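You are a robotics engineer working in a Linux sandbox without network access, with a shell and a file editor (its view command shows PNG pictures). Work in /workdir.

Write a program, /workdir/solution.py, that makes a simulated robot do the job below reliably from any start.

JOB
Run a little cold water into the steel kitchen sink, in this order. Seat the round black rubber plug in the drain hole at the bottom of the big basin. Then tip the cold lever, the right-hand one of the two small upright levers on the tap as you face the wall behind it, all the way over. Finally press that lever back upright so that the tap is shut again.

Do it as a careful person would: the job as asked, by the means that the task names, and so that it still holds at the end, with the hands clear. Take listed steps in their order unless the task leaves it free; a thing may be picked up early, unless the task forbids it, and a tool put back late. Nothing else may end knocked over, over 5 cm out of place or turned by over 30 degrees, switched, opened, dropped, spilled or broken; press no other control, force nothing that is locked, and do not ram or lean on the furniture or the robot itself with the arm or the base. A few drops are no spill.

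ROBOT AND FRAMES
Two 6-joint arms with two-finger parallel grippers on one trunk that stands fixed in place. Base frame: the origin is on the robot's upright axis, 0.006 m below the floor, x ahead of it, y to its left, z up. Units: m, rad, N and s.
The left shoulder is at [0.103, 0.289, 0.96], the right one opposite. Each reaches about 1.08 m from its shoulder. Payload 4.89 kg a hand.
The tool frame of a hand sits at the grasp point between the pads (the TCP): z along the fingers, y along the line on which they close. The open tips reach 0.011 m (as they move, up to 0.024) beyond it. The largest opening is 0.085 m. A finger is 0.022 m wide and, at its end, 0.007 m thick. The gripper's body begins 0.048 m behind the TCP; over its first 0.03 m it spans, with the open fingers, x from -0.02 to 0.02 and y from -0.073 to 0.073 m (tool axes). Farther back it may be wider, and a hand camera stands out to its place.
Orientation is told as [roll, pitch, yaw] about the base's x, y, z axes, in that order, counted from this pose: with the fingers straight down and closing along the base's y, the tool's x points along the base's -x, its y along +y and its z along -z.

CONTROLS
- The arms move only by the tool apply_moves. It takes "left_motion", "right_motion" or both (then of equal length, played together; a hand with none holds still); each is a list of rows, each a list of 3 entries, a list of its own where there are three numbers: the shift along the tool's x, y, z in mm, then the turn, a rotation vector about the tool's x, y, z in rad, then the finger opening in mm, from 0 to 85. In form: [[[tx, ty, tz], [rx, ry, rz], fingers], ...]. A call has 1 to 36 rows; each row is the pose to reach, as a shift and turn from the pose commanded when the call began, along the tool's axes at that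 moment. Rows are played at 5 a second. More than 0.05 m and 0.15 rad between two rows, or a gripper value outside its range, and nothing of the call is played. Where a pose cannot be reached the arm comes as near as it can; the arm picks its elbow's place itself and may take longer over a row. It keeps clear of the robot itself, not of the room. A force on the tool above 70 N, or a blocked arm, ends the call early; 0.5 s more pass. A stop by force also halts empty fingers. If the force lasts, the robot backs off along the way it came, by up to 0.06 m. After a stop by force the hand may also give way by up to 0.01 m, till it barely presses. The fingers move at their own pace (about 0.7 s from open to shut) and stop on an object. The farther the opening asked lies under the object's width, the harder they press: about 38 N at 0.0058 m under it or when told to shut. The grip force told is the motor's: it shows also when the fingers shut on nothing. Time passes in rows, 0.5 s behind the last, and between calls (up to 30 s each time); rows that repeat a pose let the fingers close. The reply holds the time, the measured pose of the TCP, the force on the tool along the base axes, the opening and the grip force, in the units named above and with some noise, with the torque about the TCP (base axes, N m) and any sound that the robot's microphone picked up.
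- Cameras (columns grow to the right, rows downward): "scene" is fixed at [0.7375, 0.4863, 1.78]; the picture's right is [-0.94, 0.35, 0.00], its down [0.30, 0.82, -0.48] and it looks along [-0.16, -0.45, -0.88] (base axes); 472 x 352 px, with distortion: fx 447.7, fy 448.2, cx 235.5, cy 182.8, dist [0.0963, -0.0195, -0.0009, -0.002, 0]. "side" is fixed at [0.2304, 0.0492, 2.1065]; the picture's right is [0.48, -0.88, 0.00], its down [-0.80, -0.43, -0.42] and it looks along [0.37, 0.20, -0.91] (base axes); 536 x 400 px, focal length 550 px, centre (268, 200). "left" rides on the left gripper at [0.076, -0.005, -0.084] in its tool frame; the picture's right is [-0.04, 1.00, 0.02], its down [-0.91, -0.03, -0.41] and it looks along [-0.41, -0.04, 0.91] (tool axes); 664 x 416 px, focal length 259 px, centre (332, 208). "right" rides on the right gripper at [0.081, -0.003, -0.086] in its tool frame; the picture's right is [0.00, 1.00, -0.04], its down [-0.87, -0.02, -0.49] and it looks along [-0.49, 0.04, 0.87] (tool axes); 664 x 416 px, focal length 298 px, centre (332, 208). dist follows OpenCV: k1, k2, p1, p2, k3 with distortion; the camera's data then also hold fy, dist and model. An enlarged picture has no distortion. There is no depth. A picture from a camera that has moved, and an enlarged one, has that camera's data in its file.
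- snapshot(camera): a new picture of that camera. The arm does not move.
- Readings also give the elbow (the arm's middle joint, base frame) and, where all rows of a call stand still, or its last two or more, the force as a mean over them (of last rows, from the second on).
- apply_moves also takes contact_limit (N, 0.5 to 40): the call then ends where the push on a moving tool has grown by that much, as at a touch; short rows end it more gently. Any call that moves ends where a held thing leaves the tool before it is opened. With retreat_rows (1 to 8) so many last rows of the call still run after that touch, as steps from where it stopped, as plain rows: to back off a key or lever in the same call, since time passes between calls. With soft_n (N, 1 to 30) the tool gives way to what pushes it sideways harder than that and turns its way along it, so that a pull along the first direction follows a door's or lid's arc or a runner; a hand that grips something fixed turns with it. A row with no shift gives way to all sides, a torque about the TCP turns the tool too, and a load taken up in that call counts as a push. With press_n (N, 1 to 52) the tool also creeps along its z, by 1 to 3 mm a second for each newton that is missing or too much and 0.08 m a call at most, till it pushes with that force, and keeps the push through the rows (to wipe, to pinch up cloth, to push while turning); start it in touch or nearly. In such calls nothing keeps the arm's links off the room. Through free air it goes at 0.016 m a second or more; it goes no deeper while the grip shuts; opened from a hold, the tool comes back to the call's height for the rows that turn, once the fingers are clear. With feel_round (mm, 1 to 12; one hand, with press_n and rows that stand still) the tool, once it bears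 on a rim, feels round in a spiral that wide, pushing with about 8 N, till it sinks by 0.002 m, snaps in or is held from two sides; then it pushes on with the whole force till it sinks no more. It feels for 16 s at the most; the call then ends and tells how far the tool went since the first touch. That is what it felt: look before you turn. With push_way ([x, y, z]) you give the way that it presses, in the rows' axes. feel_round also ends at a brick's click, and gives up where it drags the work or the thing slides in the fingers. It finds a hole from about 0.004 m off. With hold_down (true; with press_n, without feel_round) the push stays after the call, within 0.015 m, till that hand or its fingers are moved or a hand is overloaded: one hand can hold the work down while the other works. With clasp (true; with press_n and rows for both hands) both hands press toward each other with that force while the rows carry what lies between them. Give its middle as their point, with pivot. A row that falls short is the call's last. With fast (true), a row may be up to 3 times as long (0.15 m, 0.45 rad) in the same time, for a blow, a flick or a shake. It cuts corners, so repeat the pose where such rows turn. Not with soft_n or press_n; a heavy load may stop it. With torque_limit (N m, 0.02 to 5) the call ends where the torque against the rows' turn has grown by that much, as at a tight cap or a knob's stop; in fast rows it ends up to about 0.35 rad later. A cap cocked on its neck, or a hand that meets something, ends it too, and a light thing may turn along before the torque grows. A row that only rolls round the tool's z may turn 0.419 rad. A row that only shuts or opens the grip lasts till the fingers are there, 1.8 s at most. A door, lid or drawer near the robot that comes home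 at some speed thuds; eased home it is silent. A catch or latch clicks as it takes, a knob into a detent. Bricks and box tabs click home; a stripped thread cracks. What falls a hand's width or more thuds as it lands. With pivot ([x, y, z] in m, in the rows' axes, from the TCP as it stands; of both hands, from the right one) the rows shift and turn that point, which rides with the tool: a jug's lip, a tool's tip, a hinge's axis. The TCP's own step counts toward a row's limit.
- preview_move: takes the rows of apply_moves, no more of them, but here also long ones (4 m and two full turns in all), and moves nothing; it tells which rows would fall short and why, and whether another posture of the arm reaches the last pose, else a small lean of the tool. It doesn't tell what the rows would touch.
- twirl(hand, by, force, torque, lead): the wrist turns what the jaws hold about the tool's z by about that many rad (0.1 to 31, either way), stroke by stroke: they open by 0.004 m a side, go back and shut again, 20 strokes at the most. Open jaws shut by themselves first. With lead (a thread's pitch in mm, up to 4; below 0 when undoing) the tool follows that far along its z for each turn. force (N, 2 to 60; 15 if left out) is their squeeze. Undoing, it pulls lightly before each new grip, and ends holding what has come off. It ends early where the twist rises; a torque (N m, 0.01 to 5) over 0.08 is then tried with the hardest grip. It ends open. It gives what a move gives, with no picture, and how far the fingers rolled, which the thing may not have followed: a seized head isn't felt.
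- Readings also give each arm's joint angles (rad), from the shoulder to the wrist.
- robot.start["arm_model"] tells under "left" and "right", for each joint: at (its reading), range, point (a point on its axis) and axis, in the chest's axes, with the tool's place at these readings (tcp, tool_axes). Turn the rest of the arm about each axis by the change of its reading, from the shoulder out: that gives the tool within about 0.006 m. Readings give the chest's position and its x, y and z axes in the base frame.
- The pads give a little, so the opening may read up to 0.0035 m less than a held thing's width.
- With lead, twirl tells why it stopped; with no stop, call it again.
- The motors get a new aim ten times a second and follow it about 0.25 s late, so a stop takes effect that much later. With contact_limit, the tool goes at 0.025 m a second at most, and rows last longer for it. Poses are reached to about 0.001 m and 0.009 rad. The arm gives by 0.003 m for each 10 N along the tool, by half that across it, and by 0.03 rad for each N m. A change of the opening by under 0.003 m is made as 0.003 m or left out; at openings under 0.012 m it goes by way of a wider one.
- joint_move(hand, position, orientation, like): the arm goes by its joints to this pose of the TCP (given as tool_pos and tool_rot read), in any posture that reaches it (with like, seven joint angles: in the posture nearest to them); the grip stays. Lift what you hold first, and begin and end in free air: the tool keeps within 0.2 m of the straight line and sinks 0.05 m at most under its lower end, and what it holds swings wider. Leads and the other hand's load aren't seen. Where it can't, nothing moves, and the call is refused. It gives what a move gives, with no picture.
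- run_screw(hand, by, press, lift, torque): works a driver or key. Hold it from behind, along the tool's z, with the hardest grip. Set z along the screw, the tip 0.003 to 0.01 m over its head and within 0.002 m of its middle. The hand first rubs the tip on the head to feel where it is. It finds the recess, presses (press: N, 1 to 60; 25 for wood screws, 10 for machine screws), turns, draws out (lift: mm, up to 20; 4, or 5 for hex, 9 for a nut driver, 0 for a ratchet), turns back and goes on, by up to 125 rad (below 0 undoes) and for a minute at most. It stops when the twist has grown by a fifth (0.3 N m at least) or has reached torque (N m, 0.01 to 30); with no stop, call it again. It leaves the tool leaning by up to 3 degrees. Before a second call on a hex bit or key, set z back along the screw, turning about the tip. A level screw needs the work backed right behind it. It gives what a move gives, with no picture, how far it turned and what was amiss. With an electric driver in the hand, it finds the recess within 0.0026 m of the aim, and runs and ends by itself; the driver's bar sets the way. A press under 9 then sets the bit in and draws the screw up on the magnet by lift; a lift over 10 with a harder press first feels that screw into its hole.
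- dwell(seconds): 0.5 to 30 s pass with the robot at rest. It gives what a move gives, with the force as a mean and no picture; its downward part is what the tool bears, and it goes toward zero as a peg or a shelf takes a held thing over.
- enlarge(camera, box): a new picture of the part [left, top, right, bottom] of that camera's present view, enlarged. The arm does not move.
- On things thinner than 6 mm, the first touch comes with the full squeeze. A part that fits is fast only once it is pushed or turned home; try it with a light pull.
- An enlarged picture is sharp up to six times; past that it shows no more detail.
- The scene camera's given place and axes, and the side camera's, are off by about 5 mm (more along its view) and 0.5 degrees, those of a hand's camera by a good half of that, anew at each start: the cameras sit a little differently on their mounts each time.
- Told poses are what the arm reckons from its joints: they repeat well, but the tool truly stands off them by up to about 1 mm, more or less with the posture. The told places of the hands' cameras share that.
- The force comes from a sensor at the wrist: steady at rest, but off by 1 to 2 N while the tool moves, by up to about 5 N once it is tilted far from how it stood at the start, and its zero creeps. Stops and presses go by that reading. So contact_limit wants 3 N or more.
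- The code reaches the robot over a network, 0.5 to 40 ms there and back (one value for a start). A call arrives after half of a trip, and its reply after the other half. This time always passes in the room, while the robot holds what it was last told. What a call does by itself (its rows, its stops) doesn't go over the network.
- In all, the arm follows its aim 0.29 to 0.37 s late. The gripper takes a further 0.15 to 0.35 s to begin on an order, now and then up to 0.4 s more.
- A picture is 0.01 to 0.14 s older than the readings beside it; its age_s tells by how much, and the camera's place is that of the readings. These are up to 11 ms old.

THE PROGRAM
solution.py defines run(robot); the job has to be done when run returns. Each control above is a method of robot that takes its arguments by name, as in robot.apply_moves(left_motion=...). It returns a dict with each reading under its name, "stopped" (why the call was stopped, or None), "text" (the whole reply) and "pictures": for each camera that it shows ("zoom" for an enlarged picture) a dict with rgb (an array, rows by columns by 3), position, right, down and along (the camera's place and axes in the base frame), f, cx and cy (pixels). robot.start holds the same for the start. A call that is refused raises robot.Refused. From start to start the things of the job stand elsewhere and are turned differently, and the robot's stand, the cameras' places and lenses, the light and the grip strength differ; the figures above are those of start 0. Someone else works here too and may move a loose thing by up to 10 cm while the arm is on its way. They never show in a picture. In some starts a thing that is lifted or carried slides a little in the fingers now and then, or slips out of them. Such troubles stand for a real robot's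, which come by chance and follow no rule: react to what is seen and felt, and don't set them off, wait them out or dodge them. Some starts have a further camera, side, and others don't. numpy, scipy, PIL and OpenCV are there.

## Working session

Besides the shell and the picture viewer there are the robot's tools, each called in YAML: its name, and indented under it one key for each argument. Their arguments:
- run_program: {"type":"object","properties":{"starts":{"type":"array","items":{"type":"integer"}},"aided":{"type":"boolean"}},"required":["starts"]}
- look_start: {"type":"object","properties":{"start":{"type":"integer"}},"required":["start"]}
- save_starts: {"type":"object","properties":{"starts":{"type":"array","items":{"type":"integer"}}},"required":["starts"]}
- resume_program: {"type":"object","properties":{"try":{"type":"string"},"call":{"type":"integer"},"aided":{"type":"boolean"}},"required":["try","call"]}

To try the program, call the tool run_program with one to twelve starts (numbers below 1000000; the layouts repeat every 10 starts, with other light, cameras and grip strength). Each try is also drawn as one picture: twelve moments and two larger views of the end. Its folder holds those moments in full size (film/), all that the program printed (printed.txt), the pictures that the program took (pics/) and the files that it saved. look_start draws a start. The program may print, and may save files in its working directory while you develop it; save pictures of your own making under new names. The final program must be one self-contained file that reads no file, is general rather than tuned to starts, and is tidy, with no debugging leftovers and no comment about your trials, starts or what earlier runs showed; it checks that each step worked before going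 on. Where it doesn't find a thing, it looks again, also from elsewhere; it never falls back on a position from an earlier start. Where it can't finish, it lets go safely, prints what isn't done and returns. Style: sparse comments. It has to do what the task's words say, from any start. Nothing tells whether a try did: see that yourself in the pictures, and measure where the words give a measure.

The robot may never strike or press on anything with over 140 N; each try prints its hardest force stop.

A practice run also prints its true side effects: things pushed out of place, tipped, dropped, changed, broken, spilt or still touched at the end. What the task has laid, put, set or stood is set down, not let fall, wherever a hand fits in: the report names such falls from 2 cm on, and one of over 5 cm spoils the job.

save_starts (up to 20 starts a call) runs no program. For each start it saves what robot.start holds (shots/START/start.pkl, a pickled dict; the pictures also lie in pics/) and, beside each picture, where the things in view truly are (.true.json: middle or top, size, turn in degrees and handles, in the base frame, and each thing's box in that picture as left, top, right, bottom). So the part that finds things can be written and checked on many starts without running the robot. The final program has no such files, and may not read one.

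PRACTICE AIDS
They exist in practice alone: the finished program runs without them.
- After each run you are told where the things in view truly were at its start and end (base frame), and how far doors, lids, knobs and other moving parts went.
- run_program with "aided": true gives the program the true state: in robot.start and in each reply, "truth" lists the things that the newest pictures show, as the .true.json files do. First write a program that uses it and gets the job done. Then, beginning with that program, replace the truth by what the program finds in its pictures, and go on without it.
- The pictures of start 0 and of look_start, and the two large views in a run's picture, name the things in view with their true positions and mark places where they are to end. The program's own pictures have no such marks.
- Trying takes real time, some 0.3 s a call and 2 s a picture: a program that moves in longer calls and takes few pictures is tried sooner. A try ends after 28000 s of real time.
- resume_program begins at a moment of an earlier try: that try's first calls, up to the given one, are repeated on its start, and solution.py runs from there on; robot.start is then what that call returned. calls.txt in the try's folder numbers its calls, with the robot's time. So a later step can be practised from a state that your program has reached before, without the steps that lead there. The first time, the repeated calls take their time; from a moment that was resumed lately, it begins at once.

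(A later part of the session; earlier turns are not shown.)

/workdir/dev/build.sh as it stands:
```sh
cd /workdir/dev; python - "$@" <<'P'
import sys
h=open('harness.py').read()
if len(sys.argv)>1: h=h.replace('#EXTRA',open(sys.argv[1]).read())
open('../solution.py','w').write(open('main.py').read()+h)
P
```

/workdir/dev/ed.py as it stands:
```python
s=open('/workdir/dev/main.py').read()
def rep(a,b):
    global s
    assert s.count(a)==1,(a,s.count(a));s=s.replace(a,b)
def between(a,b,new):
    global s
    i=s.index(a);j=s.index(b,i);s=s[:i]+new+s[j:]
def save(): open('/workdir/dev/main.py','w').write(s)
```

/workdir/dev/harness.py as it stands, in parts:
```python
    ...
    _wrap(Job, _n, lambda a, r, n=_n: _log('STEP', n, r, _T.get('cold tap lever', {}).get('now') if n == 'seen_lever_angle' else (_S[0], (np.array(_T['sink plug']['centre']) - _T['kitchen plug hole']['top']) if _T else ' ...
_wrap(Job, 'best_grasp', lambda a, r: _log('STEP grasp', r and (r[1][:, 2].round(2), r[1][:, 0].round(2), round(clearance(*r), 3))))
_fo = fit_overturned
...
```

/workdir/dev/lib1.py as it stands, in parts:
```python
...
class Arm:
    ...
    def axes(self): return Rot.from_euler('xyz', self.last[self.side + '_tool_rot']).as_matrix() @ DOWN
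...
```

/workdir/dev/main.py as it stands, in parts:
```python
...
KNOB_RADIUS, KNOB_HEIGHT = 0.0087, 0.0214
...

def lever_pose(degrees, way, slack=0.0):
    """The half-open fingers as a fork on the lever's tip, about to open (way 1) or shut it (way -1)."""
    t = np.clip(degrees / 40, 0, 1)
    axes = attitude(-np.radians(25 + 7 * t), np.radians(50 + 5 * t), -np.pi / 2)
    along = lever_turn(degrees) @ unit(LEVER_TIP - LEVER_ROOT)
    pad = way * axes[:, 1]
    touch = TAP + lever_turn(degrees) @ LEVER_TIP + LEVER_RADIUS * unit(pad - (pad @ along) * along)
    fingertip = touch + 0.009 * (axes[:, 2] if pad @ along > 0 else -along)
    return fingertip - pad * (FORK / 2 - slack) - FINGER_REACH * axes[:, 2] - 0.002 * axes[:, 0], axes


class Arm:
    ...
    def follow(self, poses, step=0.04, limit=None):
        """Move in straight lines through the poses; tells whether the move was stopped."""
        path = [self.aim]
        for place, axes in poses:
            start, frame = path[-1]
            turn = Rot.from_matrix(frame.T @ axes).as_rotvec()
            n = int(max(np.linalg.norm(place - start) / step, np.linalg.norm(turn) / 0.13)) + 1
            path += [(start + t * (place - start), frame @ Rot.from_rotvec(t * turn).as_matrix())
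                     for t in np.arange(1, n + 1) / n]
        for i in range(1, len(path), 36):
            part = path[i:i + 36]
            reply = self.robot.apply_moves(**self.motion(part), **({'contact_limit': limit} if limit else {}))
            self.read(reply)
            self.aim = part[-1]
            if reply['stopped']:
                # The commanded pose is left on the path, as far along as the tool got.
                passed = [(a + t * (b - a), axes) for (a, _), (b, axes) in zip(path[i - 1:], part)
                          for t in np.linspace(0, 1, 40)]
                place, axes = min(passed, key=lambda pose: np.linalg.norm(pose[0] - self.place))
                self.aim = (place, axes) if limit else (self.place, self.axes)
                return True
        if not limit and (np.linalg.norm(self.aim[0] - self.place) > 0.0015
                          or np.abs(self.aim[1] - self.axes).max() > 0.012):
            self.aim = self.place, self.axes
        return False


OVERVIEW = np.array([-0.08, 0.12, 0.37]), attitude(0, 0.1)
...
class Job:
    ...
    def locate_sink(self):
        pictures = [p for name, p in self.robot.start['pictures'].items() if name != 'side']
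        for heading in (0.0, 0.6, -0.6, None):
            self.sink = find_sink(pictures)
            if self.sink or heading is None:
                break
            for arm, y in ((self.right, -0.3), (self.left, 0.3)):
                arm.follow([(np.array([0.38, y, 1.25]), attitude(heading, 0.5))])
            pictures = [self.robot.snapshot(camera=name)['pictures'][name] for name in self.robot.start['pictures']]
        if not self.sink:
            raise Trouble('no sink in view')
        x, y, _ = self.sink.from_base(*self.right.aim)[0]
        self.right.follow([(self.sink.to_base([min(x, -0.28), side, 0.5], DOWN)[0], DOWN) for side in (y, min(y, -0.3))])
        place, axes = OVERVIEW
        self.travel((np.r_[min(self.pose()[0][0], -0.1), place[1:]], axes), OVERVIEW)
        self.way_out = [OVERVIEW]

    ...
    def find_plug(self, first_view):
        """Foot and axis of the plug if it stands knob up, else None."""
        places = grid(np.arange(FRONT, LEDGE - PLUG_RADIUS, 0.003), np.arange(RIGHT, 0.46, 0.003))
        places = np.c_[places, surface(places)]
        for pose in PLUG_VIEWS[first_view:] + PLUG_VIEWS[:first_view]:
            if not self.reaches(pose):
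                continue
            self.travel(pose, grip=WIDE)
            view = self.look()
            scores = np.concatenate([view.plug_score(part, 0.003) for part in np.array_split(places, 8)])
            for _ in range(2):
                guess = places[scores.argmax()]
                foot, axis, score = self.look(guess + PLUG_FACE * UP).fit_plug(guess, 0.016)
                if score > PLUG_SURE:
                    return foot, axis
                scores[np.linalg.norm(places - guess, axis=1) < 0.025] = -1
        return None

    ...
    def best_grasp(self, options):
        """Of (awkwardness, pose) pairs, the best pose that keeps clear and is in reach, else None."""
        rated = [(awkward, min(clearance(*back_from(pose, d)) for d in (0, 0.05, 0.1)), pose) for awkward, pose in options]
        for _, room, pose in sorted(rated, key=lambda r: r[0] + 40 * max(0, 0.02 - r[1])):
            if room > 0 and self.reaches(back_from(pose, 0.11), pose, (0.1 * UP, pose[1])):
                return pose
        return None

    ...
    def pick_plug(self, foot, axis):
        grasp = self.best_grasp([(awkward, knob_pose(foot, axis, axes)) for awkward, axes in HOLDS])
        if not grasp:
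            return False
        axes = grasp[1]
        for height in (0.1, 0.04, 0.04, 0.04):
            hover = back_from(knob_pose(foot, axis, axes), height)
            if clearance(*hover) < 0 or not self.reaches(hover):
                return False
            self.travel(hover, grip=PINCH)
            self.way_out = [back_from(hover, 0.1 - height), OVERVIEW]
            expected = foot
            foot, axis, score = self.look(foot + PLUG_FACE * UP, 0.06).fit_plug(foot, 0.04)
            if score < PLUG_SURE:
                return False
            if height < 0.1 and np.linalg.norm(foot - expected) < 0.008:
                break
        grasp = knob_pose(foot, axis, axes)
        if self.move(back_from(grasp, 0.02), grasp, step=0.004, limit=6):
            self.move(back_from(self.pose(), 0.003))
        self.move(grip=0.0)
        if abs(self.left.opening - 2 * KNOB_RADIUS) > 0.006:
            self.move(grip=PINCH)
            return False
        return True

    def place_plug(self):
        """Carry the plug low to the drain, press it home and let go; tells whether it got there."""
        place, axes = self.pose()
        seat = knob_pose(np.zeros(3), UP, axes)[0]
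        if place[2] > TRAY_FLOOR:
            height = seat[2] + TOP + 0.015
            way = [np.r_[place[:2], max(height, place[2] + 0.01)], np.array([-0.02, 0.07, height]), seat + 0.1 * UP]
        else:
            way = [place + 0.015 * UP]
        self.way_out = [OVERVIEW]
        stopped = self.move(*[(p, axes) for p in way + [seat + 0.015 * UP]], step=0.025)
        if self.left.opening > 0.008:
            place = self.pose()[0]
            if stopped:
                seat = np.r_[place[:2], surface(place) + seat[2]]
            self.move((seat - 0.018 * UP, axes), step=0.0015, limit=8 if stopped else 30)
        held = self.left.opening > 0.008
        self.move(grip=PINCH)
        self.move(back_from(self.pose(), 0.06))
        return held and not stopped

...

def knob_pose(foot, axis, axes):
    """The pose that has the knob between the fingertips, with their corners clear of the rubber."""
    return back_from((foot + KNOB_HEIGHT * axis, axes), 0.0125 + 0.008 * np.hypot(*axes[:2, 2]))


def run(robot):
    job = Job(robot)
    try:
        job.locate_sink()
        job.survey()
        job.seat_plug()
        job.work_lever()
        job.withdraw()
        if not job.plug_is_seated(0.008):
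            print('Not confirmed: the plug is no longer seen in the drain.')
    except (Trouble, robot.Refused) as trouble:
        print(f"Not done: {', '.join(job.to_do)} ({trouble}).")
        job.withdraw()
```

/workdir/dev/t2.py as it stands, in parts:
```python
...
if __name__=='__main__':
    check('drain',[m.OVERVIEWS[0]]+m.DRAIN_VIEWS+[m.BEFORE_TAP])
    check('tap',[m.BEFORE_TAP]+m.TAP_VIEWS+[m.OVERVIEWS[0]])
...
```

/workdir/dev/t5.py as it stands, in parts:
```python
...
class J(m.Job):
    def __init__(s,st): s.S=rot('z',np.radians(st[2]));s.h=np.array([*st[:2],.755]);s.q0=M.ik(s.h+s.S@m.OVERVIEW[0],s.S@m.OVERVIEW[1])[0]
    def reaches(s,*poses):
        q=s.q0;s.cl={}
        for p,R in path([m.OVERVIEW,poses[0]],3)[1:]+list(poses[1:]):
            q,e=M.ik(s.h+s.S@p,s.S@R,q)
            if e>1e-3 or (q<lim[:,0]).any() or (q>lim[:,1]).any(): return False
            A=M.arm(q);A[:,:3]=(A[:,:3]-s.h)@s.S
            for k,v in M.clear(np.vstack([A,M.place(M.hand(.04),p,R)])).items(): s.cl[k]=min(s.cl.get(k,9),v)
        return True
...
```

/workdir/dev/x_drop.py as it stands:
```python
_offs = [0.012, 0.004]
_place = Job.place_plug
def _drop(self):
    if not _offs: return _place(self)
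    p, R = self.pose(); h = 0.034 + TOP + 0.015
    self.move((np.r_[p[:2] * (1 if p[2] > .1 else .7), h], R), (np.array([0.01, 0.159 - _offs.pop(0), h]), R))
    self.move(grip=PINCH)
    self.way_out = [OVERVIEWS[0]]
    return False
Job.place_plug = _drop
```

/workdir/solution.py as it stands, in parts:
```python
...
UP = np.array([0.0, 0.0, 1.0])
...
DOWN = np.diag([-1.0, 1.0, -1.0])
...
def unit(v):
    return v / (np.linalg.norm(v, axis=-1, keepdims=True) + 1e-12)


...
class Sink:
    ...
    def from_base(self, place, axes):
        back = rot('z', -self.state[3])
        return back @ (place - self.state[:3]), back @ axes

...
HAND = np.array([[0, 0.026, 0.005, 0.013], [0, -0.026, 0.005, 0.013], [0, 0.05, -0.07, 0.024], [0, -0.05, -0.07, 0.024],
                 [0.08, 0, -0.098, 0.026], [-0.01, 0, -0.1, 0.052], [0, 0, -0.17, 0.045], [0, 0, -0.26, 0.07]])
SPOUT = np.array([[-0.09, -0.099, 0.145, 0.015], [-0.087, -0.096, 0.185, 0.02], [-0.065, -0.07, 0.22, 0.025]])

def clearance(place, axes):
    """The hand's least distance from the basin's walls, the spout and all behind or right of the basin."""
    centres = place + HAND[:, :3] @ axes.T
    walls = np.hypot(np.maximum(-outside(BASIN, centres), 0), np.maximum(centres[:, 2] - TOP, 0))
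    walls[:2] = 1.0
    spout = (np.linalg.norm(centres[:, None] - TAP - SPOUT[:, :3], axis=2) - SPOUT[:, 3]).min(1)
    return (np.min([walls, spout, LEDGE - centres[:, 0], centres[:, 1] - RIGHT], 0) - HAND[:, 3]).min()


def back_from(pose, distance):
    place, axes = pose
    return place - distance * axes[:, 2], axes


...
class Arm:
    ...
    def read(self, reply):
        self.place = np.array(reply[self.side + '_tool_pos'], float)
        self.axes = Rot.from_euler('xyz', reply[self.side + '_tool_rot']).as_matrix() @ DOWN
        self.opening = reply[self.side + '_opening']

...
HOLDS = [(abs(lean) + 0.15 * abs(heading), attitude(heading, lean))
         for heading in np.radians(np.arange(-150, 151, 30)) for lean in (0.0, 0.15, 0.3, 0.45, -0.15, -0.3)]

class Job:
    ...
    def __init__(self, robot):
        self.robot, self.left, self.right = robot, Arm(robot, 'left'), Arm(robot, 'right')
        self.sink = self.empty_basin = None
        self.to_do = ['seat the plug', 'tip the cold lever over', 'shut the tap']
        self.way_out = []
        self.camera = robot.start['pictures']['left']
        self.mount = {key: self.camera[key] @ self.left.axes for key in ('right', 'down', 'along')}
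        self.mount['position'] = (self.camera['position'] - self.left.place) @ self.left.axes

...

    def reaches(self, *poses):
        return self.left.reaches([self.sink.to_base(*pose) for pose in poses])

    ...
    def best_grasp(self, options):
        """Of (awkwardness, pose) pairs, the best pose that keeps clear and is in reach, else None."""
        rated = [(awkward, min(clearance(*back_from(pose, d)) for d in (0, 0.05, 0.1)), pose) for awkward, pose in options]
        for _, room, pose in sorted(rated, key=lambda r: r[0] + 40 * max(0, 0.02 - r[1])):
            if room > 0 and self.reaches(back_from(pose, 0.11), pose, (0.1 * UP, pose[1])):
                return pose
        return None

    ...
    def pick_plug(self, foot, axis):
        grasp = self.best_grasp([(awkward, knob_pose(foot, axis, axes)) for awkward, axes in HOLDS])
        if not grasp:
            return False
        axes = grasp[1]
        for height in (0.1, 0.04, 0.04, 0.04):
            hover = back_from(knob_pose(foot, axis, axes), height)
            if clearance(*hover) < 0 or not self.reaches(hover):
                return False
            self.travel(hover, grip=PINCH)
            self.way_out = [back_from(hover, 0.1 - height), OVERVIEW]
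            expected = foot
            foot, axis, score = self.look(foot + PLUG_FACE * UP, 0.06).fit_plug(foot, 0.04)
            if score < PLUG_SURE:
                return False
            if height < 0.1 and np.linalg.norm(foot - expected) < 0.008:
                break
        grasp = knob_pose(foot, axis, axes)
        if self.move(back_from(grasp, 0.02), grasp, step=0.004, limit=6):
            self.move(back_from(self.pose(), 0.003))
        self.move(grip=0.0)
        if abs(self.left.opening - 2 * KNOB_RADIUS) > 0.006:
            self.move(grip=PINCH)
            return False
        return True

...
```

```bash
cd /workdir/dev && sed -i 's/OVERVIEWS\[0\]/OVERVIEW/' x_drop.py && python - <<'E'
from ed import *
import ed
between("def clearance(place, axes):","    walls = np.hypot",'''def clearance(place, axes, shoulder):
    """Least distance of hand and wrist from the basin's walls, the spout and all behind or right of the basin."""
    centres = place + HAND[:, :3] @ axes.T
    left = unit(np.cross(UP, centres[-1] - shoulder))
    joint = centres[-1] + 0.1 * unit(np.cross(left, axes[:, 2]))
    centres, radii = np.vstack([centres, joint, joint + 0.06 * left, joint + 0.12 * left]), np.r_[HAND[:, 3], [0.06] * 3]
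''')
rep("0) - HAND[:, 3]).min()","0) - radii).min()")
rep("[0, 0, -0.26, 0.07]","[0, 0, -0.245, 0.07]")
rep("min(clearance(*back_from(pose, d)) for","min(self.room(back_from(pose, d)) for")
rep("if clearance(*hover) < 0","if self.room(hover) < 0")
rep('''    def reaches(self, *poses):''','''    def room(self, pose):
        return clearance(*pose, self.sink.from_base(self.shoulder, DOWN)[0])

    def reaches(self, *poses):''')
rep("""        self.camera = robot""","""        self.shoulder = np.add(robot.start['chest position'], robot.start['arm_model']['left']['point'][1])
        self.camera = robot""")
rep("np.arange(-150, 151, 30)) for lean in (0.0, 0.15, 0.3, 0.45, -0.15, -0.3)","np.arange(-165, 166, 15)) for lean in (0.0, 0.15, 0.3, 0.45, 0.55, -0.15, -0.3)")
save()
ed.s=open('harness.py').read()
rep("round(clearance(*r), 3)","round(a[0].room(r), 3)")
open('harness.py','w').write(ed.s)
ed.s=open('t5.py').read()
rep("    def reaches(s,","    def room(s,pose): return m.clearance(*pose,(np.array([.103,.289,.96])-s.h)@s.S)\n    def reaches(s,")
open('t5.py','w').write(ed.s)
E
python t5.py; sh build.sh x_drop.py; python -m pyflakes ../solution.py 2>&1 | head
```

```text
(0.64, -0.06, 5)
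   counter 0.010    counter 0.017    counter 0.017    counter 0.017    counter 0.007   
   counter 0.015    counter 0.030    counter 0.029    counter 0.022    counter 0.011   
   counter 0.018    counter 0.022    counter 0.052    counter 0.022    counter 0.021   
   tap -0.006       counter 0.022    counter 0.022    counter 0.022    counter 0.015   
   tap -0.013       tap -0.013       tap -0.010       tap -0.016       counter 0.010   
(0.66, -0.2, -7)
   counter 0.010    counter 0.017    counter 0.017    counter 0.010    NONE            
   counter 0.015    counter 0.030    counter 0.029    counter 0.030    counter 0.011   
   counter 0.018    counter 0.022    counter 0.052    counter 0.022    counter 0.021   
   counter 0.003    counter 0.018    counter 0.022    counter 0.022    counter 0.015   
   NONE             NONE             tap -0.008       tap -0.008       counter 0.010   
(0.59, 0.81, 7)
   counter 0.010    counter 0.017    counter 0.020    counter 0.017    counter 0.010   
   shelf 0.010      counter 0.030    counter 0.029    counter 0.022    counter 0.015   
   shelf -0.003     counter 0.022    counter 0.052    counter 0.022    counter 0.018   
   shelf -0.005     counter 0.022    counter 0.022    counter 0.022    counter 0.015   
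   counter 0.010    counter 0.014    counter 0.017    NONE             NONE            
(0.86, 0.28, -2)
   counter 0.007    counter 0.010    counter 0.017    counter 0.017    counter 0.010   
   counter 0.011    counter 0.030    counter 0.029    counter 0.022    counter 0.015   
   counter 0.018    counter 0.022    counter 0.052    counter 0.022    counter 0.018   
   counter 0.015    counter 0.022    counter 0.022    counter 0.022    counter 0.015   
   counter 0.007    counter -0.001   tap -0.008       tap -0.008       counter 0.010   
(0.75, -0.134, -7)
   counter 0.010    counter 0.010    counter 0.018    NONE             NONE            
   counter 0.015    counter 0.030    counter 0.044    counter 0.023    counter -0.001  
   counter 0.015    counter 0.022    counter 0.052    counter 0.022    counter 0.018   
   NONE             counter 0.018    counter 0.022    counter 0.022    counter 0.015   
   NONE             NONE             NONE             NONE             NONE            
(0.58, 0.41, -3)
   counter 0.001    counter 0.010    counter 0.020    counter 0.017    counter 0.010   
   counter 0.012    counter 0.030    counter 0.029    counter 0.018    counter 0.015   
   counter 0.018    counter 0.022    counter 0.052    counter 0.022    counter 0.018   
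   counter 0.015    counter 0.022    counter 0.022    counter 0.022    counter 0.015   
   counter 0.010    counter 0.014    counter 0.017    tap -0.016       counter 0.010   
python3.13: No module named pyflakes
```

run_program:
  starts: [30,35]
  aided: true

```text
start 30: the program ran to its end; ended at 102 s after 83 calls; force stops 0; side effects: sink plug was dropped, not set down; picture: runs/016_start30/film.png
truly, at the start (base frame, m): sink plug middle [0.546, 0.19, 0.906], turned 160.0 degrees; kitchen plug hole top [0.64, -0.055, 0.758], turned -85.0 degrees; cold tap lever middle [0.858, 0.085, 0.969], turned to 0.0 degrees (shut 0.0, open 75.0); back plate knob middle [0.349, 0.445, 0.871], turned to 0.0 degrees (shut 0.0, open 210.0); front plate knob middle [0.342, 0.524, 0.872], turned to 0.0 degrees (shut 0.0, open 210.0); kitchen tap spout middle [0.819, 0.071, 1.138], turned to 0.0 degrees (shut -35.0, open 20.0); hot tap lever middle [0.853, 0.15, 0.969], turned to 0.0 degrees (shut 0.0, open 75.0); microwave door middle [0.68, -0.526, 1.311], turned to 0.0 degrees (shut 0.0, open 96.0)
truly, at the end (base frame, m): sink plug middle [0.641, -0.056, 0.771], turned 105.0 degrees; kitchen plug hole top [0.64, -0.055, 0.758], turned -85.0 degrees; cold tap lever middle [0.858, 0.085, 0.969], turned to -0.0 degrees (shut 0.0, open 75.0); kitchen tap spout middle [0.819, 0.071, 1.138], turned to 0.0 degrees (shut -35.0, open 20.0); hot tap lever middle [0.853, 0.15, 0.969], turned to 0.0 degrees (shut 0.0, open 75.0); microwave door middle [0.68, -0.526, 1.311], turned to 0.0 degrees (shut 0.0, open 96.0); sponge middle [0.914, -0.088, 0.936]; dish cloth middle [0.931, 0.115, 0.922], its own corners [[0.852, 0.193, 0.914],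 [0.882, 0.021, 0.912], [0.99, 0.032, 0.929], [0.972, 0.211, 0.93]], 55% lying open; dish brush middle [0.898, -0.198, 1.04], turned -86.0 degrees
truly, parts that move: cold tap lever turns from 0 (shut) to 75 (open) degrees: 0 at the start, 0 to 75 on the way, -0 at the end; back plate knob turns from 0 (shut) to 210 (open) degrees: 0 at the start, 0 to 0 on the way, 0 at the end; front plate knob turns from 0 (shut) to 210 (open) degrees: 0 at the start, 0 to 0 on the way, 0 at the end; kitchen tap spout turns from -35 (shut) to 20 (open) degrees: 0 at the start, 0 to 0 on the way, 0 at the end; hot tap lever turns from 0 (shut) to 75 (open) degrees: 0 at the start, 0 to 0 on the way, 0 at the end; microwave door turns from 0 (shut) to 96 (open) degrees: 0 at the start, 0 to 0 on the way, 0 at the end; sink cupboard door turns from 0 (shut) to 105 (open) degrees: 0 at the start, 0 to 0 on the way, 0 at the end

start 35: the program ran to its end; ended at 107 s after 88 calls; force stops 0; side effects: sink plug was dropped, not set down; picture: runs/016_start35/film.png
truly, at the start (base frame, m): sink plug middle [0.704, 0.167, 0.906], turned 94.0 degrees; kitchen plug hole top [0.614, -0.088, 0.759], turned -90.0 degrees; cold tap lever middle [0.844, 0.03, 0.969], turned to 0.0 degrees (shut 0.0, open 75.0); back plate knob middle [0.371, 0.436, 0.871], turned to 0.0 degrees (shut 0.0, open 210.0); kitchen tap spout middle [0.804, 0.02, 1.139], turned to 0.0 degrees (shut -35.0, open 20.0); front plate knob middle [0.371, 0.515, 0.872], turned to 0.0 degrees (shut 0.0, open 210.0); dish brush middle [0.86, -0.261, 1.04], turned -93.0 degrees
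truly, at the end (base frame, m): sink plug middle [0.615, -0.089, 0.771], turned 82.0 degrees; kitchen plug hole top [0.614, -0.088, 0.759], turned -90.0 degrees; cold tap lever middle [0.844, 0.03, 0.969], turned to -0.0 degrees (shut 0.0, open 75.0); kitchen tap spout middle [0.804, 0.02, 1.139], turned to 0.0 degrees (shut -35.0, open 20.0); hot tap lever middle [0.845, 0.095, 0.969], turned to 0.0 degrees (shut 0.0, open 75.0); sponge middle [0.883, -0.147, 0.936]; dish cloth middle [0.919, 0.054, 0.922], its own corners [[0.847, 0.138, 0.915], [0.861, -0.036, 0.912], [0.97, -0.035, 0.93], [0.969, 0.145, 0.93]], 55% lying open; dish brush middle [0.86, -0.261, 1.04], turned -93.0 degrees
truly, parts that move: cold tap lever turns from 0 (shut) to 75 (open) degrees: 0 at the start, 0 to 75 on the way, -0 at the end; back plate knob turns from 0 (shut) to 210 (open) degrees: 0 at the start, 0 to 0 on the way, 0 at the end; kitchen tap spout turns from -35 (shut) to 20 (open) degrees: 0 at the start, 0 to 0 on the way, 0 at the end; front plate knob turns from 0 (shut) to 210 (open) degrees: 0 at the start, 0 to 0 on the way, 0 at the end; hot tap lever turns from 0 (shut) to 75 (open) degrees: 0 at the start, 0 to 0 on the way, 0 at the end; sink cupboard door turns from 0 (shut) to 105 (open) degrees: 0 at the start, 0 to 0 on the way, 0 at the end
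```

```bash
cd /workdir/dev && grep -h -v 'SIGHT\|survey\|lever\|locate' ../runs/016_start30/log.txt | cut -c1-150;  grep -h 'OVER\|right_plug\|STEP' ../runs/016_start35/log.txt | cut -c1-150
```

```text
  21.4 find_plug l [-0.0253  0.2502  0.3201] F [0.1, 0.1, 0.5] 0.0853  
PLUG 7 [-0.0743  0.2519  0.1339] [ 0.03 -0.03  1.  ] 0.66 knoberr [-0.7 -1.3  0.1] tilt 0
STEP grasp (array([ 0.,  0., -1.]), array([-1.,  0.,  0.]), np.float64(0.065))
  23.7 pick_plug l [-0.0737  0.2507  0.2676] F [0.2, 0.6, 0.5] 0.0403  
PLUG 8 [-0.0734  0.252   0.1337] [ 0.08 -0.03  1.  ] 0.66 knoberr [ 1.2 -1.  -0.1] tilt 0
  25.0 pick_plug l [-0.0717  0.2513  0.2075] F [-0.5, 0.2, 0.9] 0.0403  
PLUG 9 [-0.0717  0.2518  0.1315] [ 0.02 -0.06  1.  ] 0.64 knoberr [ 1.9 -1.7 -2.3] tilt 0
  28.2 pick_plug l [-0.0715  0.2505  0.1655] F [0.0, -0.3, 0.6] 0.0403  
  29.7 pick_plug l [-0.0714  0.2505  0.1656] F [-0.1, -0.1, 0.7] 0.0176  
STEP pick_plug True 
  31.4 seat_plug l [0.0101 0.1469 0.1973] F [-0.3, 0.7, -0.4] 0.0176  
  32.9 seat_plug l [0.01   0.1469 0.1971] F [-0.2, 0.6, 0.2] 0.0399  ['heard: thud']
  34.6 seat_plug l [-0.08    0.1202  0.3701] F [-0.4, 0.3, 0.3] 0.0399  
  36.5 find_plug l [-0.0797  0.1202  0.3703] F [-0.7, 0.2, 0.1] 0.0853  
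PLUG 11 [ 0.0069  0.0786 -0.0001] [ 0.09 -0.04  1.  ] 0.83 knoberr [ 0.7 -1.   1. ] tilt 0
STEP grasp (array([ 0.,  0., -1.]), array([-0.71, -0.71,  0.  ]), np.float64(0.022))
  39.0 pick_plug l [0.0094 0.0774 0.1338] F [-0.2, 0.1, 0.0] 0.0399  
PLUG 12 [0.0076 0.0774 0.0001] [0.08 0.06 0.99] 0.86 knoberr [1.2 0.1 1.2] tilt 0
  40.3 pick_plug l [0.0101 0.0784 0.0737] F [0.0, -0.2, 0.2] 0.0399  
PLUG 13 [ 0.0089  0.0781 -0.0004] [0.08 0.04 1.  ] 0.8 knoberr [2.4 0.7 0.7] tilt 0
  43.4 pick_plug l [0.0107 0.0796 0.0332] F [-0.7, -0.1, 0.5] 0.0399  
  45.2 pick_plug l [0.0108 0.079  0.0334] F [-0.4, -0.3, 0.3] 0.0172  
STEP pick_plug True 
  47.5 seat_plug l [0.0106 0.1556 0.1976] F [-0.3, -0.6, -0.4] 0.0172  
  48.8 seat_plug l [0.0105 0.1556 0.1977] F [-0.5, -0.5, 0.0] 0.0403  ['heard: thud']
  51.0 seat_plug l [-0.0802  0.1201  0.3702] F [-0.5, 0.4, -0.2] 0.0403  
  52.5 find_plug l [0.0008 0.0797 0.2402] F [-0.2, 0.4, -0.5] 0.0848  
PLUG 15 [-0.0306 -0.0692  0.0028] [ 0.02 -0.05  1.  ] 0.56 knoberr [0.9 0.4 4. ] tilt 0
STEP grasp (array([ 0.,  0., -1.]), array([-0.87,  0.5 ,  0.  ]), np.float64(0.024))
  54.8 pick_plug l [-0.0296 -0.0708  0.1363] F [0.0, 0.8, 0.1] 0.0403  
PLUG 16 [-0.0314 -0.0701  0.0004] [ 0.11 -0.02  0.99] 0.78 knoberr [2.  0.2 1.5] tilt 0
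  56.0 pick_plug l [-0.0284 -0.0709  0.0742] F [-0.1, 0.2, 0.4] 0.0403  
PLUG 17 [-0.0316 -0.0699  0.0009] [ 0.07 -0.03  1.  ] 0.67 knoberr [1.  0.2 2.1] tilt 0
  59.1 pick_plug l [-0.0299 -0.0708  0.0355] F [-0.2, 0.2, 0.6] 0.0403  
  60.6 pick_plug l [-0.0299 -0.0708  0.0355] F [0.0, 0.7, 0.6] 0.0176  
STEP pick_plug True 
  62.3 place_plug l [0.0001 0.0002 0.0495] F [0.0, -0.3, -0.2] 0.0176  
  67.2 place_plug l [ 0.0009 -0.0009  0.0351] F [-0.6, 0.4, 2.1] 0.0176 stopped in row 22 (left hand): the force on the tool changed by as much as  
  68.7 place_plug l [ 0.0009 -0.0004  0.0349] F [0.0, 0.1, 0.5] 0.0399  
  69.8 place_plug l [ 0.0017 -0.      0.0943] F [0.0, 0.4, -0.5] 0.0399  
STEP place_plug True 
STEP plug_is_seated True ((array([-0.0002, -0.0007,  0.    ]), np.float64(0.6323799430524984)), array([ 0.001, -0.001,  0.013]))
  101.8 withdraw l [-0.019   0.0996  0.2799] F [0.0, 0.2, 0.4] 0.0279  
STEP plug_is_seated True ((array([-0.0007, -0.0009,  0.    ]), np.float64(0.5496110617911847)), array([ 0.001, -0.001,  0.013]))
END [] [ 0.6406 -0.055   0.76    0.0911 -0.0037 -0.0001  0.0063 -0.001  -0.0033 -0.0008]
STEP grasp (array([ 0.,  0., -1.]), array([-1.,  0.,  0.]), np.float64(0.053))
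STEP pick_plug True 
STEP grasp (array([ 0.07, -0.13, -0.99]), array([-0.49,  0.86, -0.15]), np.float64(0.02))
STEP pick_plug True 
STEP grasp (array([ 0.  , -0.43, -0.9 ]), array([-0.  ,  0.9 , -0.43]), np.float64(0.02))
STEP pick_plug True 
STEP place_plug True 
STEP plug_is_seated True ((array([0.0013, 0.0009, 0.    ]), np.float64(0.530280596803347)), array([ 0.001, -0.001,  0.012]))
STEP seen_lever_angle 0 0.0
STEP push_lever (np.int64(75), True) 
STEP push_lever (np.int64(0), True) 
STEP seen_lever_angle 0 -0.0
STEP plug_is_seated True ((array([-0.0004,  0.0002,  0.    ]), np.float64(0.5643234581985535)), array([ 0.001, -0.001,  0.012]))
```

```bash
cd /workdir/dev && python - <<'E'
from ed import *
import ed
rep('''def lever_pose(''','''def in_steps(poses, step=0.04):
    """Straight lines through the poses, cut into short steps."""
    path = [poses[0]]
    for (start, frame), (place, axes) in zip(poses, poses[1:]):
        turn = Rot.from_matrix(frame.T @ axes).as_rotvec()
        n = int(max(np.linalg.norm(place - start) / step, np.linalg.norm(turn) / 0.13)) + 1
        path += [(start + t * (place - start), frame @ Rot.from_rotvec(t * turn).as_matrix())
                 for t in np.arange(1, n + 1) / n]
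    return path


def knob_pose(foot, axis, axes):
    """The pose that has the knob between the fingertips, with their corners clear of the rubber."""
    return back_from((foot + KNOB_HEIGHT * axis, axes), 0.0125 + 0.008 * np.hypot(*axes[:2, 2]))


def lever_pose(''')
i=ed.s.rindex("def knob_pose");j=ed.s.index("def run(");ed.s=ed.s[:i]+ed.s[j:]
between("        path = [self.aim]\n","        for i in range(1, len(path), 36)","        path = in_steps([self.aim, *poses], step)\n")
between("        rated = [(awkward","        return None",'''        rated = [(awkward, self.room(back_from(pose, 0.1), pose), pose) for awkward, pose in options]
        for _, room, pose in sorted(rated, key=lambda r: r[0] + 40 * max(0, 0.02 - r[1])):
            hover, seat = back_from(pose, 0.11), knob_pose(np.zeros(3), UP, pose[1])
            if (room > 0 and self.room(self.pose(), hover, MIDWAY) > 0
                    and self.room(seat, back_from(seat, 0.06), MIDWAY) > 0 and self.reaches(hover, pose, seat)):
                return pose
''')
rep('''    def room(self, pose):
        return clearance(*pose, self.sink.from_base(self.shoulder, DOWN)[0])
''','''    def room(self, *poses):
        shoulder = self.sink.from_base(self.shoulder, DOWN)[0]
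        return min(clearance(*pose, shoulder) for pose in in_steps(poses))
''')
ed.s=ed.s.replace("BEFORE_TAP","MIDWAY").replace("way_out = [OVERVIEW]","way_out = [MIDWAY]").replace("0.1 - height), OVERVIEW]","0.1 - height), MIDWAY]")
rep("MIDWAY = np.array([-0.02, 0.1, 0.28])","MIDWAY = np.array([-0.06, 0.06, 0.26])")
save()
ed.s=open('t5.py').read()
between("    def room(s,pose)","    def reaches","    def room(s,*P): return min(m.clearance(*pose,(np.array([.103,.289,.96])-s.h)@s.S) for pose in m.in_steps(P))\n    def pose(s): return m.MIDWAY\n")
rep("path([m.OVERVIEW,poses[0]],3)[1:]+list(poses[1:])","path([m.MIDWAY,poses[0]],4)[1:]+list(poses[1:])+path([m.back_from(poses[2],.06),m.MIDWAY],4)")
open('t5.py','w').write(ed.s)
E
sed -i 's/BEFORE_TAP/MIDWAY/g; s/OVERVIEWS\[0\]/OVERVIEW/g; s/m.OVERVIEWS/m.PLUG_VIEWS/' t2.py; python t5.py
```

```text
(0.64, -0.06, 5)
   counter 0.010    counter 0.009    counter 0.009    counter 0.009    counter 0.007   
   counter 0.008    counter 0.030    counter 0.029    counter 0.022    counter 0.008   
   counter 0.008    counter 0.022    counter 0.052    counter 0.022    counter 0.008   
   counter 0.003    counter 0.022    counter 0.022    counter 0.018    counter -0.000  
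   NONE             NONE             NONE             NONE             NONE            
(0.66, -0.2, -7)
   counter 0.010    counter 0.009    counter 0.009    counter 0.007    NONE            
   counter 0.008    counter 0.030    counter 0.029    counter 0.030    counter 0.008   
   counter 0.008    counter 0.022    counter 0.052    counter 0.022    counter 0.008   
   NONE             counter 0.018    counter 0.018    counter 0.018    counter -0.000  
   NONE             NONE             NONE             NONE             NONE            
(0.59, 0.81, 7)
   NONE             counter 0.009    counter 0.004    counter 0.009    counter 0.010   
   counter -0.002   counter 0.030    counter 0.029    counter 0.022    counter 0.008   
   counter -0.002   counter 0.022    counter 0.052    counter 0.022    counter 0.008   
   counter -0.002   counter 0.022    counter 0.018    counter 0.019    counter -0.000  
   NONE             counter 0.009    counter 0.009    NONE             NONE            
(0.86, 0.28, -2)
   counter 0.007    counter 0.010    counter 0.008    counter 0.009    counter 0.007   
   counter 0.008    counter 0.030    counter 0.029    counter 0.022    counter 0.008   
   counter 0.008    counter 0.022    counter 0.052    counter 0.022    counter 0.008   
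   counter 0.008    counter 0.022    counter 0.022    counter 0.018    counter -0.000  
   NONE             counter -0.001   counter -0.001   NONE             NONE            
(0.75, -0.134, -7)
   counter 0.010    counter 0.010    counter 0.004    NONE             NONE            
   counter 0.008    counter 0.030    counter 0.026    counter 0.007    NONE            
   counter 0.008    counter 0.022    counter 0.052    counter 0.022    counter 0.008   
   NONE             counter 0.018    counter 0.018    counter 0.018    counter -0.000  
   NONE             NONE             NONE             NONE             NONE            
(0.58, 0.41, -3)
   counter 0.007    counter 0.008    counter 0.004    counter 0.009    counter 0.010   
   counter 0.008    counter 0.030    counter 0.029    counter 0.018    counter 0.008   
   counter 0.008    counter 0.022    counter 0.052    counter 0.022    counter 0.008   
   counter 0.008    counter 0.022    counter 0.022    counter 0.018    counter -0.000  
   counter 0.010    counter 0.009    counter 0.009    NONE             NONE            
```

```bash
cd /workdir/dev && python - <<'E'
from ed import *
rep("np.array([-0.02, 0.07, height])","np.array([0.0, 0.07, height])")
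save()
E
sed -i 's/^_offs = .*/_offs = [0.012, 0.013, 0.011]/; s/\[OVERVIEW\]/[MIDWAY]/' x_drop.py; sh build.sh x_drop.py; python t2.py
```

```text
drain {} UNREACH {}
tap {} UNREACH {}
over {'shelf': (0.028, 3.0, 0.59, 0.81)} UNREACH {(0.75, -0.14): [(2.7, 0.004), (2.8, 0.013), (3.0, 0.024)], (0.66, -0.2): [(3.0, 0.0)], (0.64, -0.21): [(3.0, 0.0)], (0.75, -0.13): [(2.8, 0.01), (3.0, 0.021)], (0.75, -0.134): [(2.8, 0.002), (3.0, 0.009)]}
lever {'htap': (0.009, 9.0)} UNREACH {(0.59, 0.81): [(2.0, 0.0), (11.0, 0.0)]}
```

run_program:
  starts: [30,35,44]
  aided: true

```text
start 30: the program ran to its end; ended at 141 s after 118 calls; force stops 0; side effects: sink plug was dropped, not set down; picture: runs/017_start30/film.png
truly, at the start (base frame, m): sink plug middle [0.546, 0.19, 0.906], turned 160.0 degrees; kitchen plug hole top [0.64, -0.055, 0.758], turned -85.0 degrees; cold tap lever middle [0.858, 0.085, 0.969], turned to 0.0 degrees (shut 0.0, open 75.0); back plate knob middle [0.349, 0.445, 0.871], turned to 0.0 degrees (shut 0.0, open 210.0); front plate knob middle [0.342, 0.524, 0.872], turned to 0.0 degrees (shut 0.0, open 210.0); kitchen tap spout middle [0.819, 0.071, 1.138], turned to 0.0 degrees (shut -35.0, open 20.0); hot tap lever middle [0.853, 0.15, 0.969], turned to 0.0 degrees (shut 0.0, open 75.0); microwave door middle [0.68, -0.526, 1.311], turned to 0.0 degrees (shut 0.0, open 96.0)
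truly, at the end (base frame, m): sink plug middle [0.639, -0.056, 0.771], turned 178.0 degrees; kitchen plug hole top [0.64, -0.055, 0.758], turned -85.0 degrees; cold tap lever middle [0.858, 0.085, 0.969], turned to -0.0 degrees (shut 0.0, open 75.0); kitchen tap spout middle [0.819, 0.071, 1.138], turned to 0.0 degrees (shut -35.0, open 20.0); hot tap lever middle [0.853, 0.15, 0.969], turned to 0.0 degrees (shut 0.0, open 75.0); microwave door middle [0.68, -0.526, 1.311], turned to 0.0 degrees (shut 0.0, open 96.0); sponge middle [0.914, -0.088, 0.936]; dish brush middle [0.898, -0.198, 1.04], turned -86.0 degrees; dish cloth middle [0.931, 0.115, 0.922], its own corners [[0.852, 0.193, 0.914], [0.882, 0.021, 0.912], [0.99, 0.032, 0.929], [0.972, 0.211, 0.93]], 55% lying open
truly, parts that move: cold tap lever turns from 0 (shut) to 75 (open) degrees: 0 at the start, 0 to 75 on the way, -0 at the end; back plate knob turns from 0 (shut) to 210 (open) degrees: 0 at the start, 0 to 0 on the way, 0 at the end; front plate knob turns from 0 (shut) to 210 (open) degrees: 0 at the start, 0 to 0 on the way, 0 at the end; kitchen tap spout turns from -35 (shut) to 20 (open) degrees: 0 at the start, 0 to 0 on the way, 0 at the end; hot tap lever turns from 0 (shut) to 75 (open) degrees: 0 at the start, 0 to 0 on the way, 0 at the end; microwave door turns from 0 (shut) to 96 (open) degrees: 0 at the start, 0 to 0 on the way, 0 at the end; sink cupboard door turns from 0 (shut) to 105 (open) degrees: 0 at the start, 0 to 0 on the way, 0 at the end

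start 35: the program ran to its end; ended at 120 s after 104 calls; force stops 0; side effects: sink plug was dropped, not set down; picture: runs/017_start35/film.png
truly, at the start (base frame, m): sink plug middle [0.704, 0.167, 0.906], turned 94.0 degrees; kitchen plug hole top [0.614, -0.088, 0.759], turned -90.0 degrees; cold tap lever middle [0.844, 0.03, 0.969], turned to 0.0 degrees (shut 0.0, open 75.0); back plate knob middle [0.371, 0.436, 0.871], turned to 0.0 degrees (shut 0.0, open 210.0); kitchen tap spout middle [0.804, 0.02, 1.139], turned to 0.0 degrees (shut -35.0, open 20.0); front plate knob middle [0.371, 0.515, 0.872], turned to 0.0 degrees (shut 0.0, open 210.0); dish brush middle [0.86, -0.261, 1.04], turned -93.0 degrees
truly, at the end (base frame, m): sink plug middle [0.613, -0.089, 0.771], turned 117.0 degrees; kitchen plug hole top [0.614, -0.088, 0.759], turned -90.0 degrees; cold tap lever middle [0.844, 0.03, 0.969], turned to -0.0 degrees (shut 0.0, open 75.0); kitchen tap spout middle [0.804, 0.02, 1.139], turned to 0.0 degrees (shut -35.0, open 20.0); hot tap lever middle [0.845, 0.095, 0.969], turned to 0.0 degrees (shut 0.0, open 75.0); sponge middle [0.883, -0.147, 0.936]; dish cloth middle [0.919, 0.054, 0.922], its own corners [[0.847, 0.138, 0.915], [0.861, -0.036, 0.912], [0.97, -0.035, 0.93], [0.969, 0.145, 0.93]], 55% lying open; dish brush middle [0.86, -0.261, 1.04], turned -93.0 degrees
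truly, parts that move: cold tap lever turns from 0 (shut) to 75 (open) degrees: 0 at the start, 0 to 75 on the way, -0 at the end; back plate knob turns from 0 (shut) to 210 (open) degrees: 0 at the start, 0 to 0 on the way, 0 at the end; kitchen tap spout turns from -35 (shut) to 20 (open) degrees: 0 at the start, 0 to 0 on the way, 0 at the end; front plate knob turns from 0 (shut) to 210 (open) degrees: 0 at the start, 0 to 0 on the way, 0 at the end; hot tap lever turns from 0 (shut) to 75 (open) degrees: 0 at the start, 0 to 0 on the way, 0 at the end; sink cupboard door turns from 0 (shut) to 105 (open) degrees: 0 at the start, 0 to 0 on the way, 0 at the end

start 44: the program ran to its end; ended at 307 s after 337 calls; force stops 0; side effects: sink plug was dropped, not set down; picture: runs/017_start44/film.png
truly, at the start (base frame, m): sink plug middle [0.684, 0.148, 0.894], turned 54.0 degrees; kitchen plug hole top [0.6, -0.107, 0.746], turned -94.0 degrees; cold tap lever middle [0.838, -0.003, 0.957], turned to 0.0 degrees (shut 0.0, open 75.0); back plate knob middle [0.392, 0.433, 0.859], turned to 0.0 degrees (shut 0.0, open 210.0); kitchen tap spout middle [0.798, -0.011, 1.126], turned to 0.0 degrees (shut -35.0, open 20.0); dish brush middle [0.802, -0.284, 1.028], turned -133.0 degrees; hot tap lever middle [0.843, 0.062, 0.957], turned to 0.0 degrees (shut 0.0, open 75.0); front plate knob middle [0.398, 0.512, 0.86], turned to 0.0 degrees (shut 0.0, open 210.0)
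truly, at the end (base frame, m): sink plug middle [0.602, -0.107, 0.759], turned 56.0 degrees; kitchen plug hole top [0.6, -0.107, 0.746], turned -94.0 degrees; cold tap lever middle [0.838, -0.003, 0.957], turned to -0.0 degrees (shut 0.0, open 75.0); kitchen tap spout middle [0.798, -0.011, 1.126], turned to 0.0 degrees (shut -35.0, open 20.0); hot tap lever middle [0.843, 0.062, 0.957], turned to 0.0 degrees (shut 0.0, open 75.0); dish brush middle [0.802, -0.284, 1.028], turned -133.0 degrees; sponge middle [0.865, -0.183, 0.924]; dish cloth middle [0.915, 0.015, 0.91], its own corners [[0.849, 0.104, 0.902], [0.851, -0.07, 0.9], [0.959, -0.077, 0.917], [0.97, 0.103, 0.918]], 55% lying open
truly, parts that move: cold tap lever turns from 0 (shut) to 75 (open) degrees: 0 at the start, 0 to 75 on the way, -0 at the end; back plate knob turns from 0 (shut) to 210 (open) degrees: 0 at the start, 0 to 0 on the way, 0 at the end; kitchen tap spout turns from -35 (shut) to 20 (open) degrees: 0 at the start, 0 to 0 on the way, 0 at the end; hot tap lever turns from 0 (shut) to 75 (open) degrees: 0 at the start, 0 to 0 on the way, 0 at the end; front plate knob turns from 0 (shut) to 210 (open) degrees: 0 at the start, 0 to 0 on the way, 0 at the end; sink cupboard door turns from 0 (shut) to 105 (open) degrees: 0 at the start, 0 to 0 on the way, 0 at the end
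```

```bash
cd /workdir/dev; grep -h 'OVER\|right_plug\|STEP [gp][rli]\|END\|PREV' ../runs/017_start{30,44}/log.txt | cut -c1-140 | sed 's/array//g;s/np.float64//g'
```

```text
STEP grasp (([ 0.,  0., -1.]), ([-1.,  0.,  0.]), (0.066))
STEP pick_plug True 
STEP grasp (([ 0.,  0., -1.]), ([-0.71, -0.71,  0.  ]), (0.023))
STEP pick_plug True 
STEP grasp (([ 0.,  0., -1.]), ([-1.,  0.,  0.]), (0.06))
STEP pick_plug True 
STEP grasp (([ 0.07, -0.13, -0.99]), ([-0.49,  0.86, -0.15]), (0.02))
STEP pick_plug True 
STEP place_plug True 
STEP plug_is_seated False ((([0.0002, 0.0004, 0.    ]), (0.41830267569693463)), ([0.001, 0.   , 0.013]))
STEP grasp (([ 0.,  0., -1.]), ([-1.,  0.,  0.]), (0.067))
STEP pick_plug True 
STEP place_plug True 
STEP plug_is_seated True ((([-0.0018, -0.0009,  0.    ]), (0.7271882601705636)), ([-0.001, -0.001,  0.013]))
STEP plug_is_seated True ((([-0.0011, -0.0016,  0.    ]), (0.6293888414242929)), ([-0.001, -0.001,  0.013]))
END [] [ 0.6406 -0.0547  0.7603  0.0916 -0.0037  0.0003  0.0057 -0.0001 -0.0032 -0.0006]
STEP grasp (([ 0.,  0., -1.]), ([-1.,  0.,  0.]), (0.066))
STEP pick_plug True 
STEP grasp (([ 0.11, -0.11, -0.99]), ([-0.7 ,  0.7 , -0.15]), (0.025))
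STEP pick_plug True 
OVER 32 [0.008  0.052  0.0205] [0.0088 0.0508 0.0196] 82 0.81 true [0.008  0.0526 0.0185] 76 135
STEP grasp None
STEP grasp (([ 0.,  0., -1.]), ([-1.,  0.,  0.]), (0.034))
  67.9 right_plug l [0.0083 0.0515 0.1332] F [-0.2, 0.4, 0.2] 0.0723  
  69.0 right_plug l [0.0083 0.0514 0.0688] F [0.3, 0.3, 0.4] 0.0723  
  71.4 right_plug l [0.0087 0.0517 0.0331] F [0.2, 0.4, 0.8] 0.0723  
  73.2 right_plug l [0.0091 0.0514 0.0356] F [-0.3, 0.4, 5.7] 0.029  
  75.5 right_plug l [-0.009  -0.0593  0.0531] F [0.8, 3.3, 4.1] 0.0073  
  76.5 right_plug l [-0.0092 -0.0599  0.0531] F [0.4, 0.1, -0.1] 0.0073 stopped in row 3 (left hand): the force on the tool changed by as mu
  78.1 right_plug l [-0.0092 -0.0597  0.053 ] F [0.6, 0.5, 0.3] 0.0723  
  80.4 right_plug l [-0.0094 -0.061   0.1327] F [0.2, 0.6, 0.1] 0.0723  
OVER 51 [-0.016  -0.04    0.0205] [-0.0053 -0.0426  0.0198] 92 0.75 true [-0.0054 -0.0412  0.0181] 94 135
STEP grasp (([ 0.01, -0.43, -0.9 ]), ([-1.  , -0.03,  0.  ]), (0.039))
  103.9 right_plug l [-0.008   0.0232  0.1379] F [-0.4, -0.5, 0.7] 0.0403  
  105.8 right_plug l [-0.0063 -0.0047  0.0792] F [-0.3, -1.1, 0.5] 0.0403  
  108.2 right_plug l [-0.006  -0.0195  0.0484] F [-0.2, -1.0, 0.9] 0.0403  
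  109.6 right_plug l [-0.0058 -0.02    0.0517] F [-0.9, -0.9, 6.7] 0.0089  
  111.1 right_plug l [-0.0045  0.0059  0.074 ] F [0.0, 0.0, 0.2] 0.0 stopped in row 5 (left hand): the held thing left the tool; the command
  112.5 right_plug l [-0.0046  0.0058  0.0741] F [-0.1, -0.3, 0.5] 0.0399  
  114.9 right_plug l [-0.0052  0.0158  0.1532] F [0.1, 0.2, 0.4] 0.0399  
OVER 70 [ 0.     -0.016   0.0205] [-0.0063 -0.0145  0.0201] 91 0.72 true [-0.0073 -0.0132  0.0181] 86 135
STEP grasp (([ 0.01, -0.43, -0.9 ]), ([-1.  , -0.01,  0.  ]), (0.041))
  134.7 right_plug l [-0.0077  0.0518  0.138 ] F [-0.2, -0.4, 0.6] 0.0403  
  135.8 right_plug l [-0.0068  0.0235  0.0793] F [-0.1, -1.4, 0.9] 0.0403  
  138.2 right_plug l [-0.0066  0.0079  0.0472] F [-0.2, -0.7, 0.7] 0.0403  
  139.6 right_plug l [-0.0063  0.008   0.0522] F [-1.4, -0.4, 6.6] 0.0089  
  141.9 right_plug l [-0.0026  0.0503  0.0758] F [0.0, 0.3, -0.1] 0.0 stopped in row 9 (left hand): the held thing left the tool; the comman
  143.3 right_plug l [-0.0025  0.0503  0.0758] F [0.2, -0.1, 0.0] 0.0399  
  145.5 right_plug l [-0.0018  0.021   0.1504] F [0.4, 0.4, 0.1] 0.0399  
OVER 89 [-0.004   0.064   0.0205] [-0.0037  0.0604  0.0207] 99 0.77 true [-0.0048  0.0616  0.0186] 94 135
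STEP grasp None
STEP grasp (([ 0.,  0., -1.]), ([-1.,  0.,  0.]), (0.025))
  167.4 right_plug l [-0.0048  0.0603  0.1342] F [-0.1, 0.0, 0.5] 0.0719  
  168.6 right_plug l [-0.0041  0.0598  0.0694] F [0.4, 0.3, 0.3] 0.0719  
  171.0 right_plug l [-0.0042  0.06    0.0347] F [-0.1, 0.6, 0.4] 0.0719  
  172.9 right_plug l [-0.0034  0.0595  0.0392] F [-1.1, 0.4, 9.1] 0.0251  
  175.1 right_plug l [ 0.0098 -0.056   0.0587] F [-0.5, 11.4, 18.7] 0.0073  
  176.2 right_plug l [ 0.0088 -0.0578  0.0588] F [0.5, 0.7, 1.8] 0.0073 stopped in row 3 (left hand): the force on the tool changed by as mu
  177.8 right_plug l [ 0.0084 -0.0576  0.0587] F [0.4, 0.3, 0.0] 0.0723  
  180.3 right_plug l [ 0.0088 -0.0583  0.1386] F [0.5, 0.3, -0.1] 0.0723  
OVER 108 [ 0.     -0.036   0.0205] [ 0.0077 -0.0388  0.0193] 92 0.73 true [ 0.0065 -0.0373  0.0181] 86 135
STEP grasp (([ 0.02, -0.43, -0.9 ]), ([-1.  , -0.04,  0.  ]), (0.038))
  203.0 right_plug l [0.0069 0.0281 0.1372] F [-0.4, -0.6, 0.2] 0.0403  
  204.0 right_plug l [ 0.0063 -0.0007  0.0786] F [0.0, -0.9, 0.6] 0.0403  
  206.5 right_plug l [ 0.0068 -0.0159  0.0473] F [0.0, -1.0, 0.2] 0.0403  
  207.9 right_plug l [ 0.007  -0.0166  0.051 ] F [-0.7, -1.4, 7.1] 0.0089  
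  210.7 right_plug l [-0.003   0.0599  0.0767] F [0.4, -0.2, -0.4] 0.0073  
  214.1 right_plug l [-0.003   0.0597  0.0536] F [0.6, 0.3, -0.1] 0.0073 stopped in row 14 (left hand): the force on the tool changed by as 
  215.5 right_plug l [-0.0029  0.0601  0.0538] F [0.9, 0.5, 0.1] 0.0399  
  217.9 right_plug l [-0.0006  0.0188  0.1225] F [1.0, 0.4, -0.3] 0.0399  
STEP grasp (([ 0.,  0., -1.]), ([-1.,  0.,  0.]), (0.022))
STEP pick_plug True 
STEP grasp (([ 0.15, -0.26, -0.96]), ([-0.48,  0.83, -0.3 ]), (0.025))
STEP pick_plug True 
STEP place_plug True 
STEP plug_is_seated False ((([-0.0022,  0.0042,  0.    ]), (0.43482114584924236)), ([-0.001,  0.003,  0.013]))
STEP grasp (([ 0.,  0., -1.]), ([-1.,  0.,  0.]), (0.064))
STEP pick_plug True 
STEP place_plug True 
STEP plug_is_seated True ((([ 0.0002, -0.0009,  0.    ]), (0.6055933328350596)), ([0.002, 0.   , 0.013]))
STEP plug_is_seated True ((([ 0.002 , -0.0007,  0.    ]), (0.6008333701934713)), ([0.002, 0.   , 0.013]))
END [] [ 0.6003 -0.1067  0.748  -0.0706 -0.0032  0.0015  0.0021 -0.0051  0.0004 -0.0006]
```

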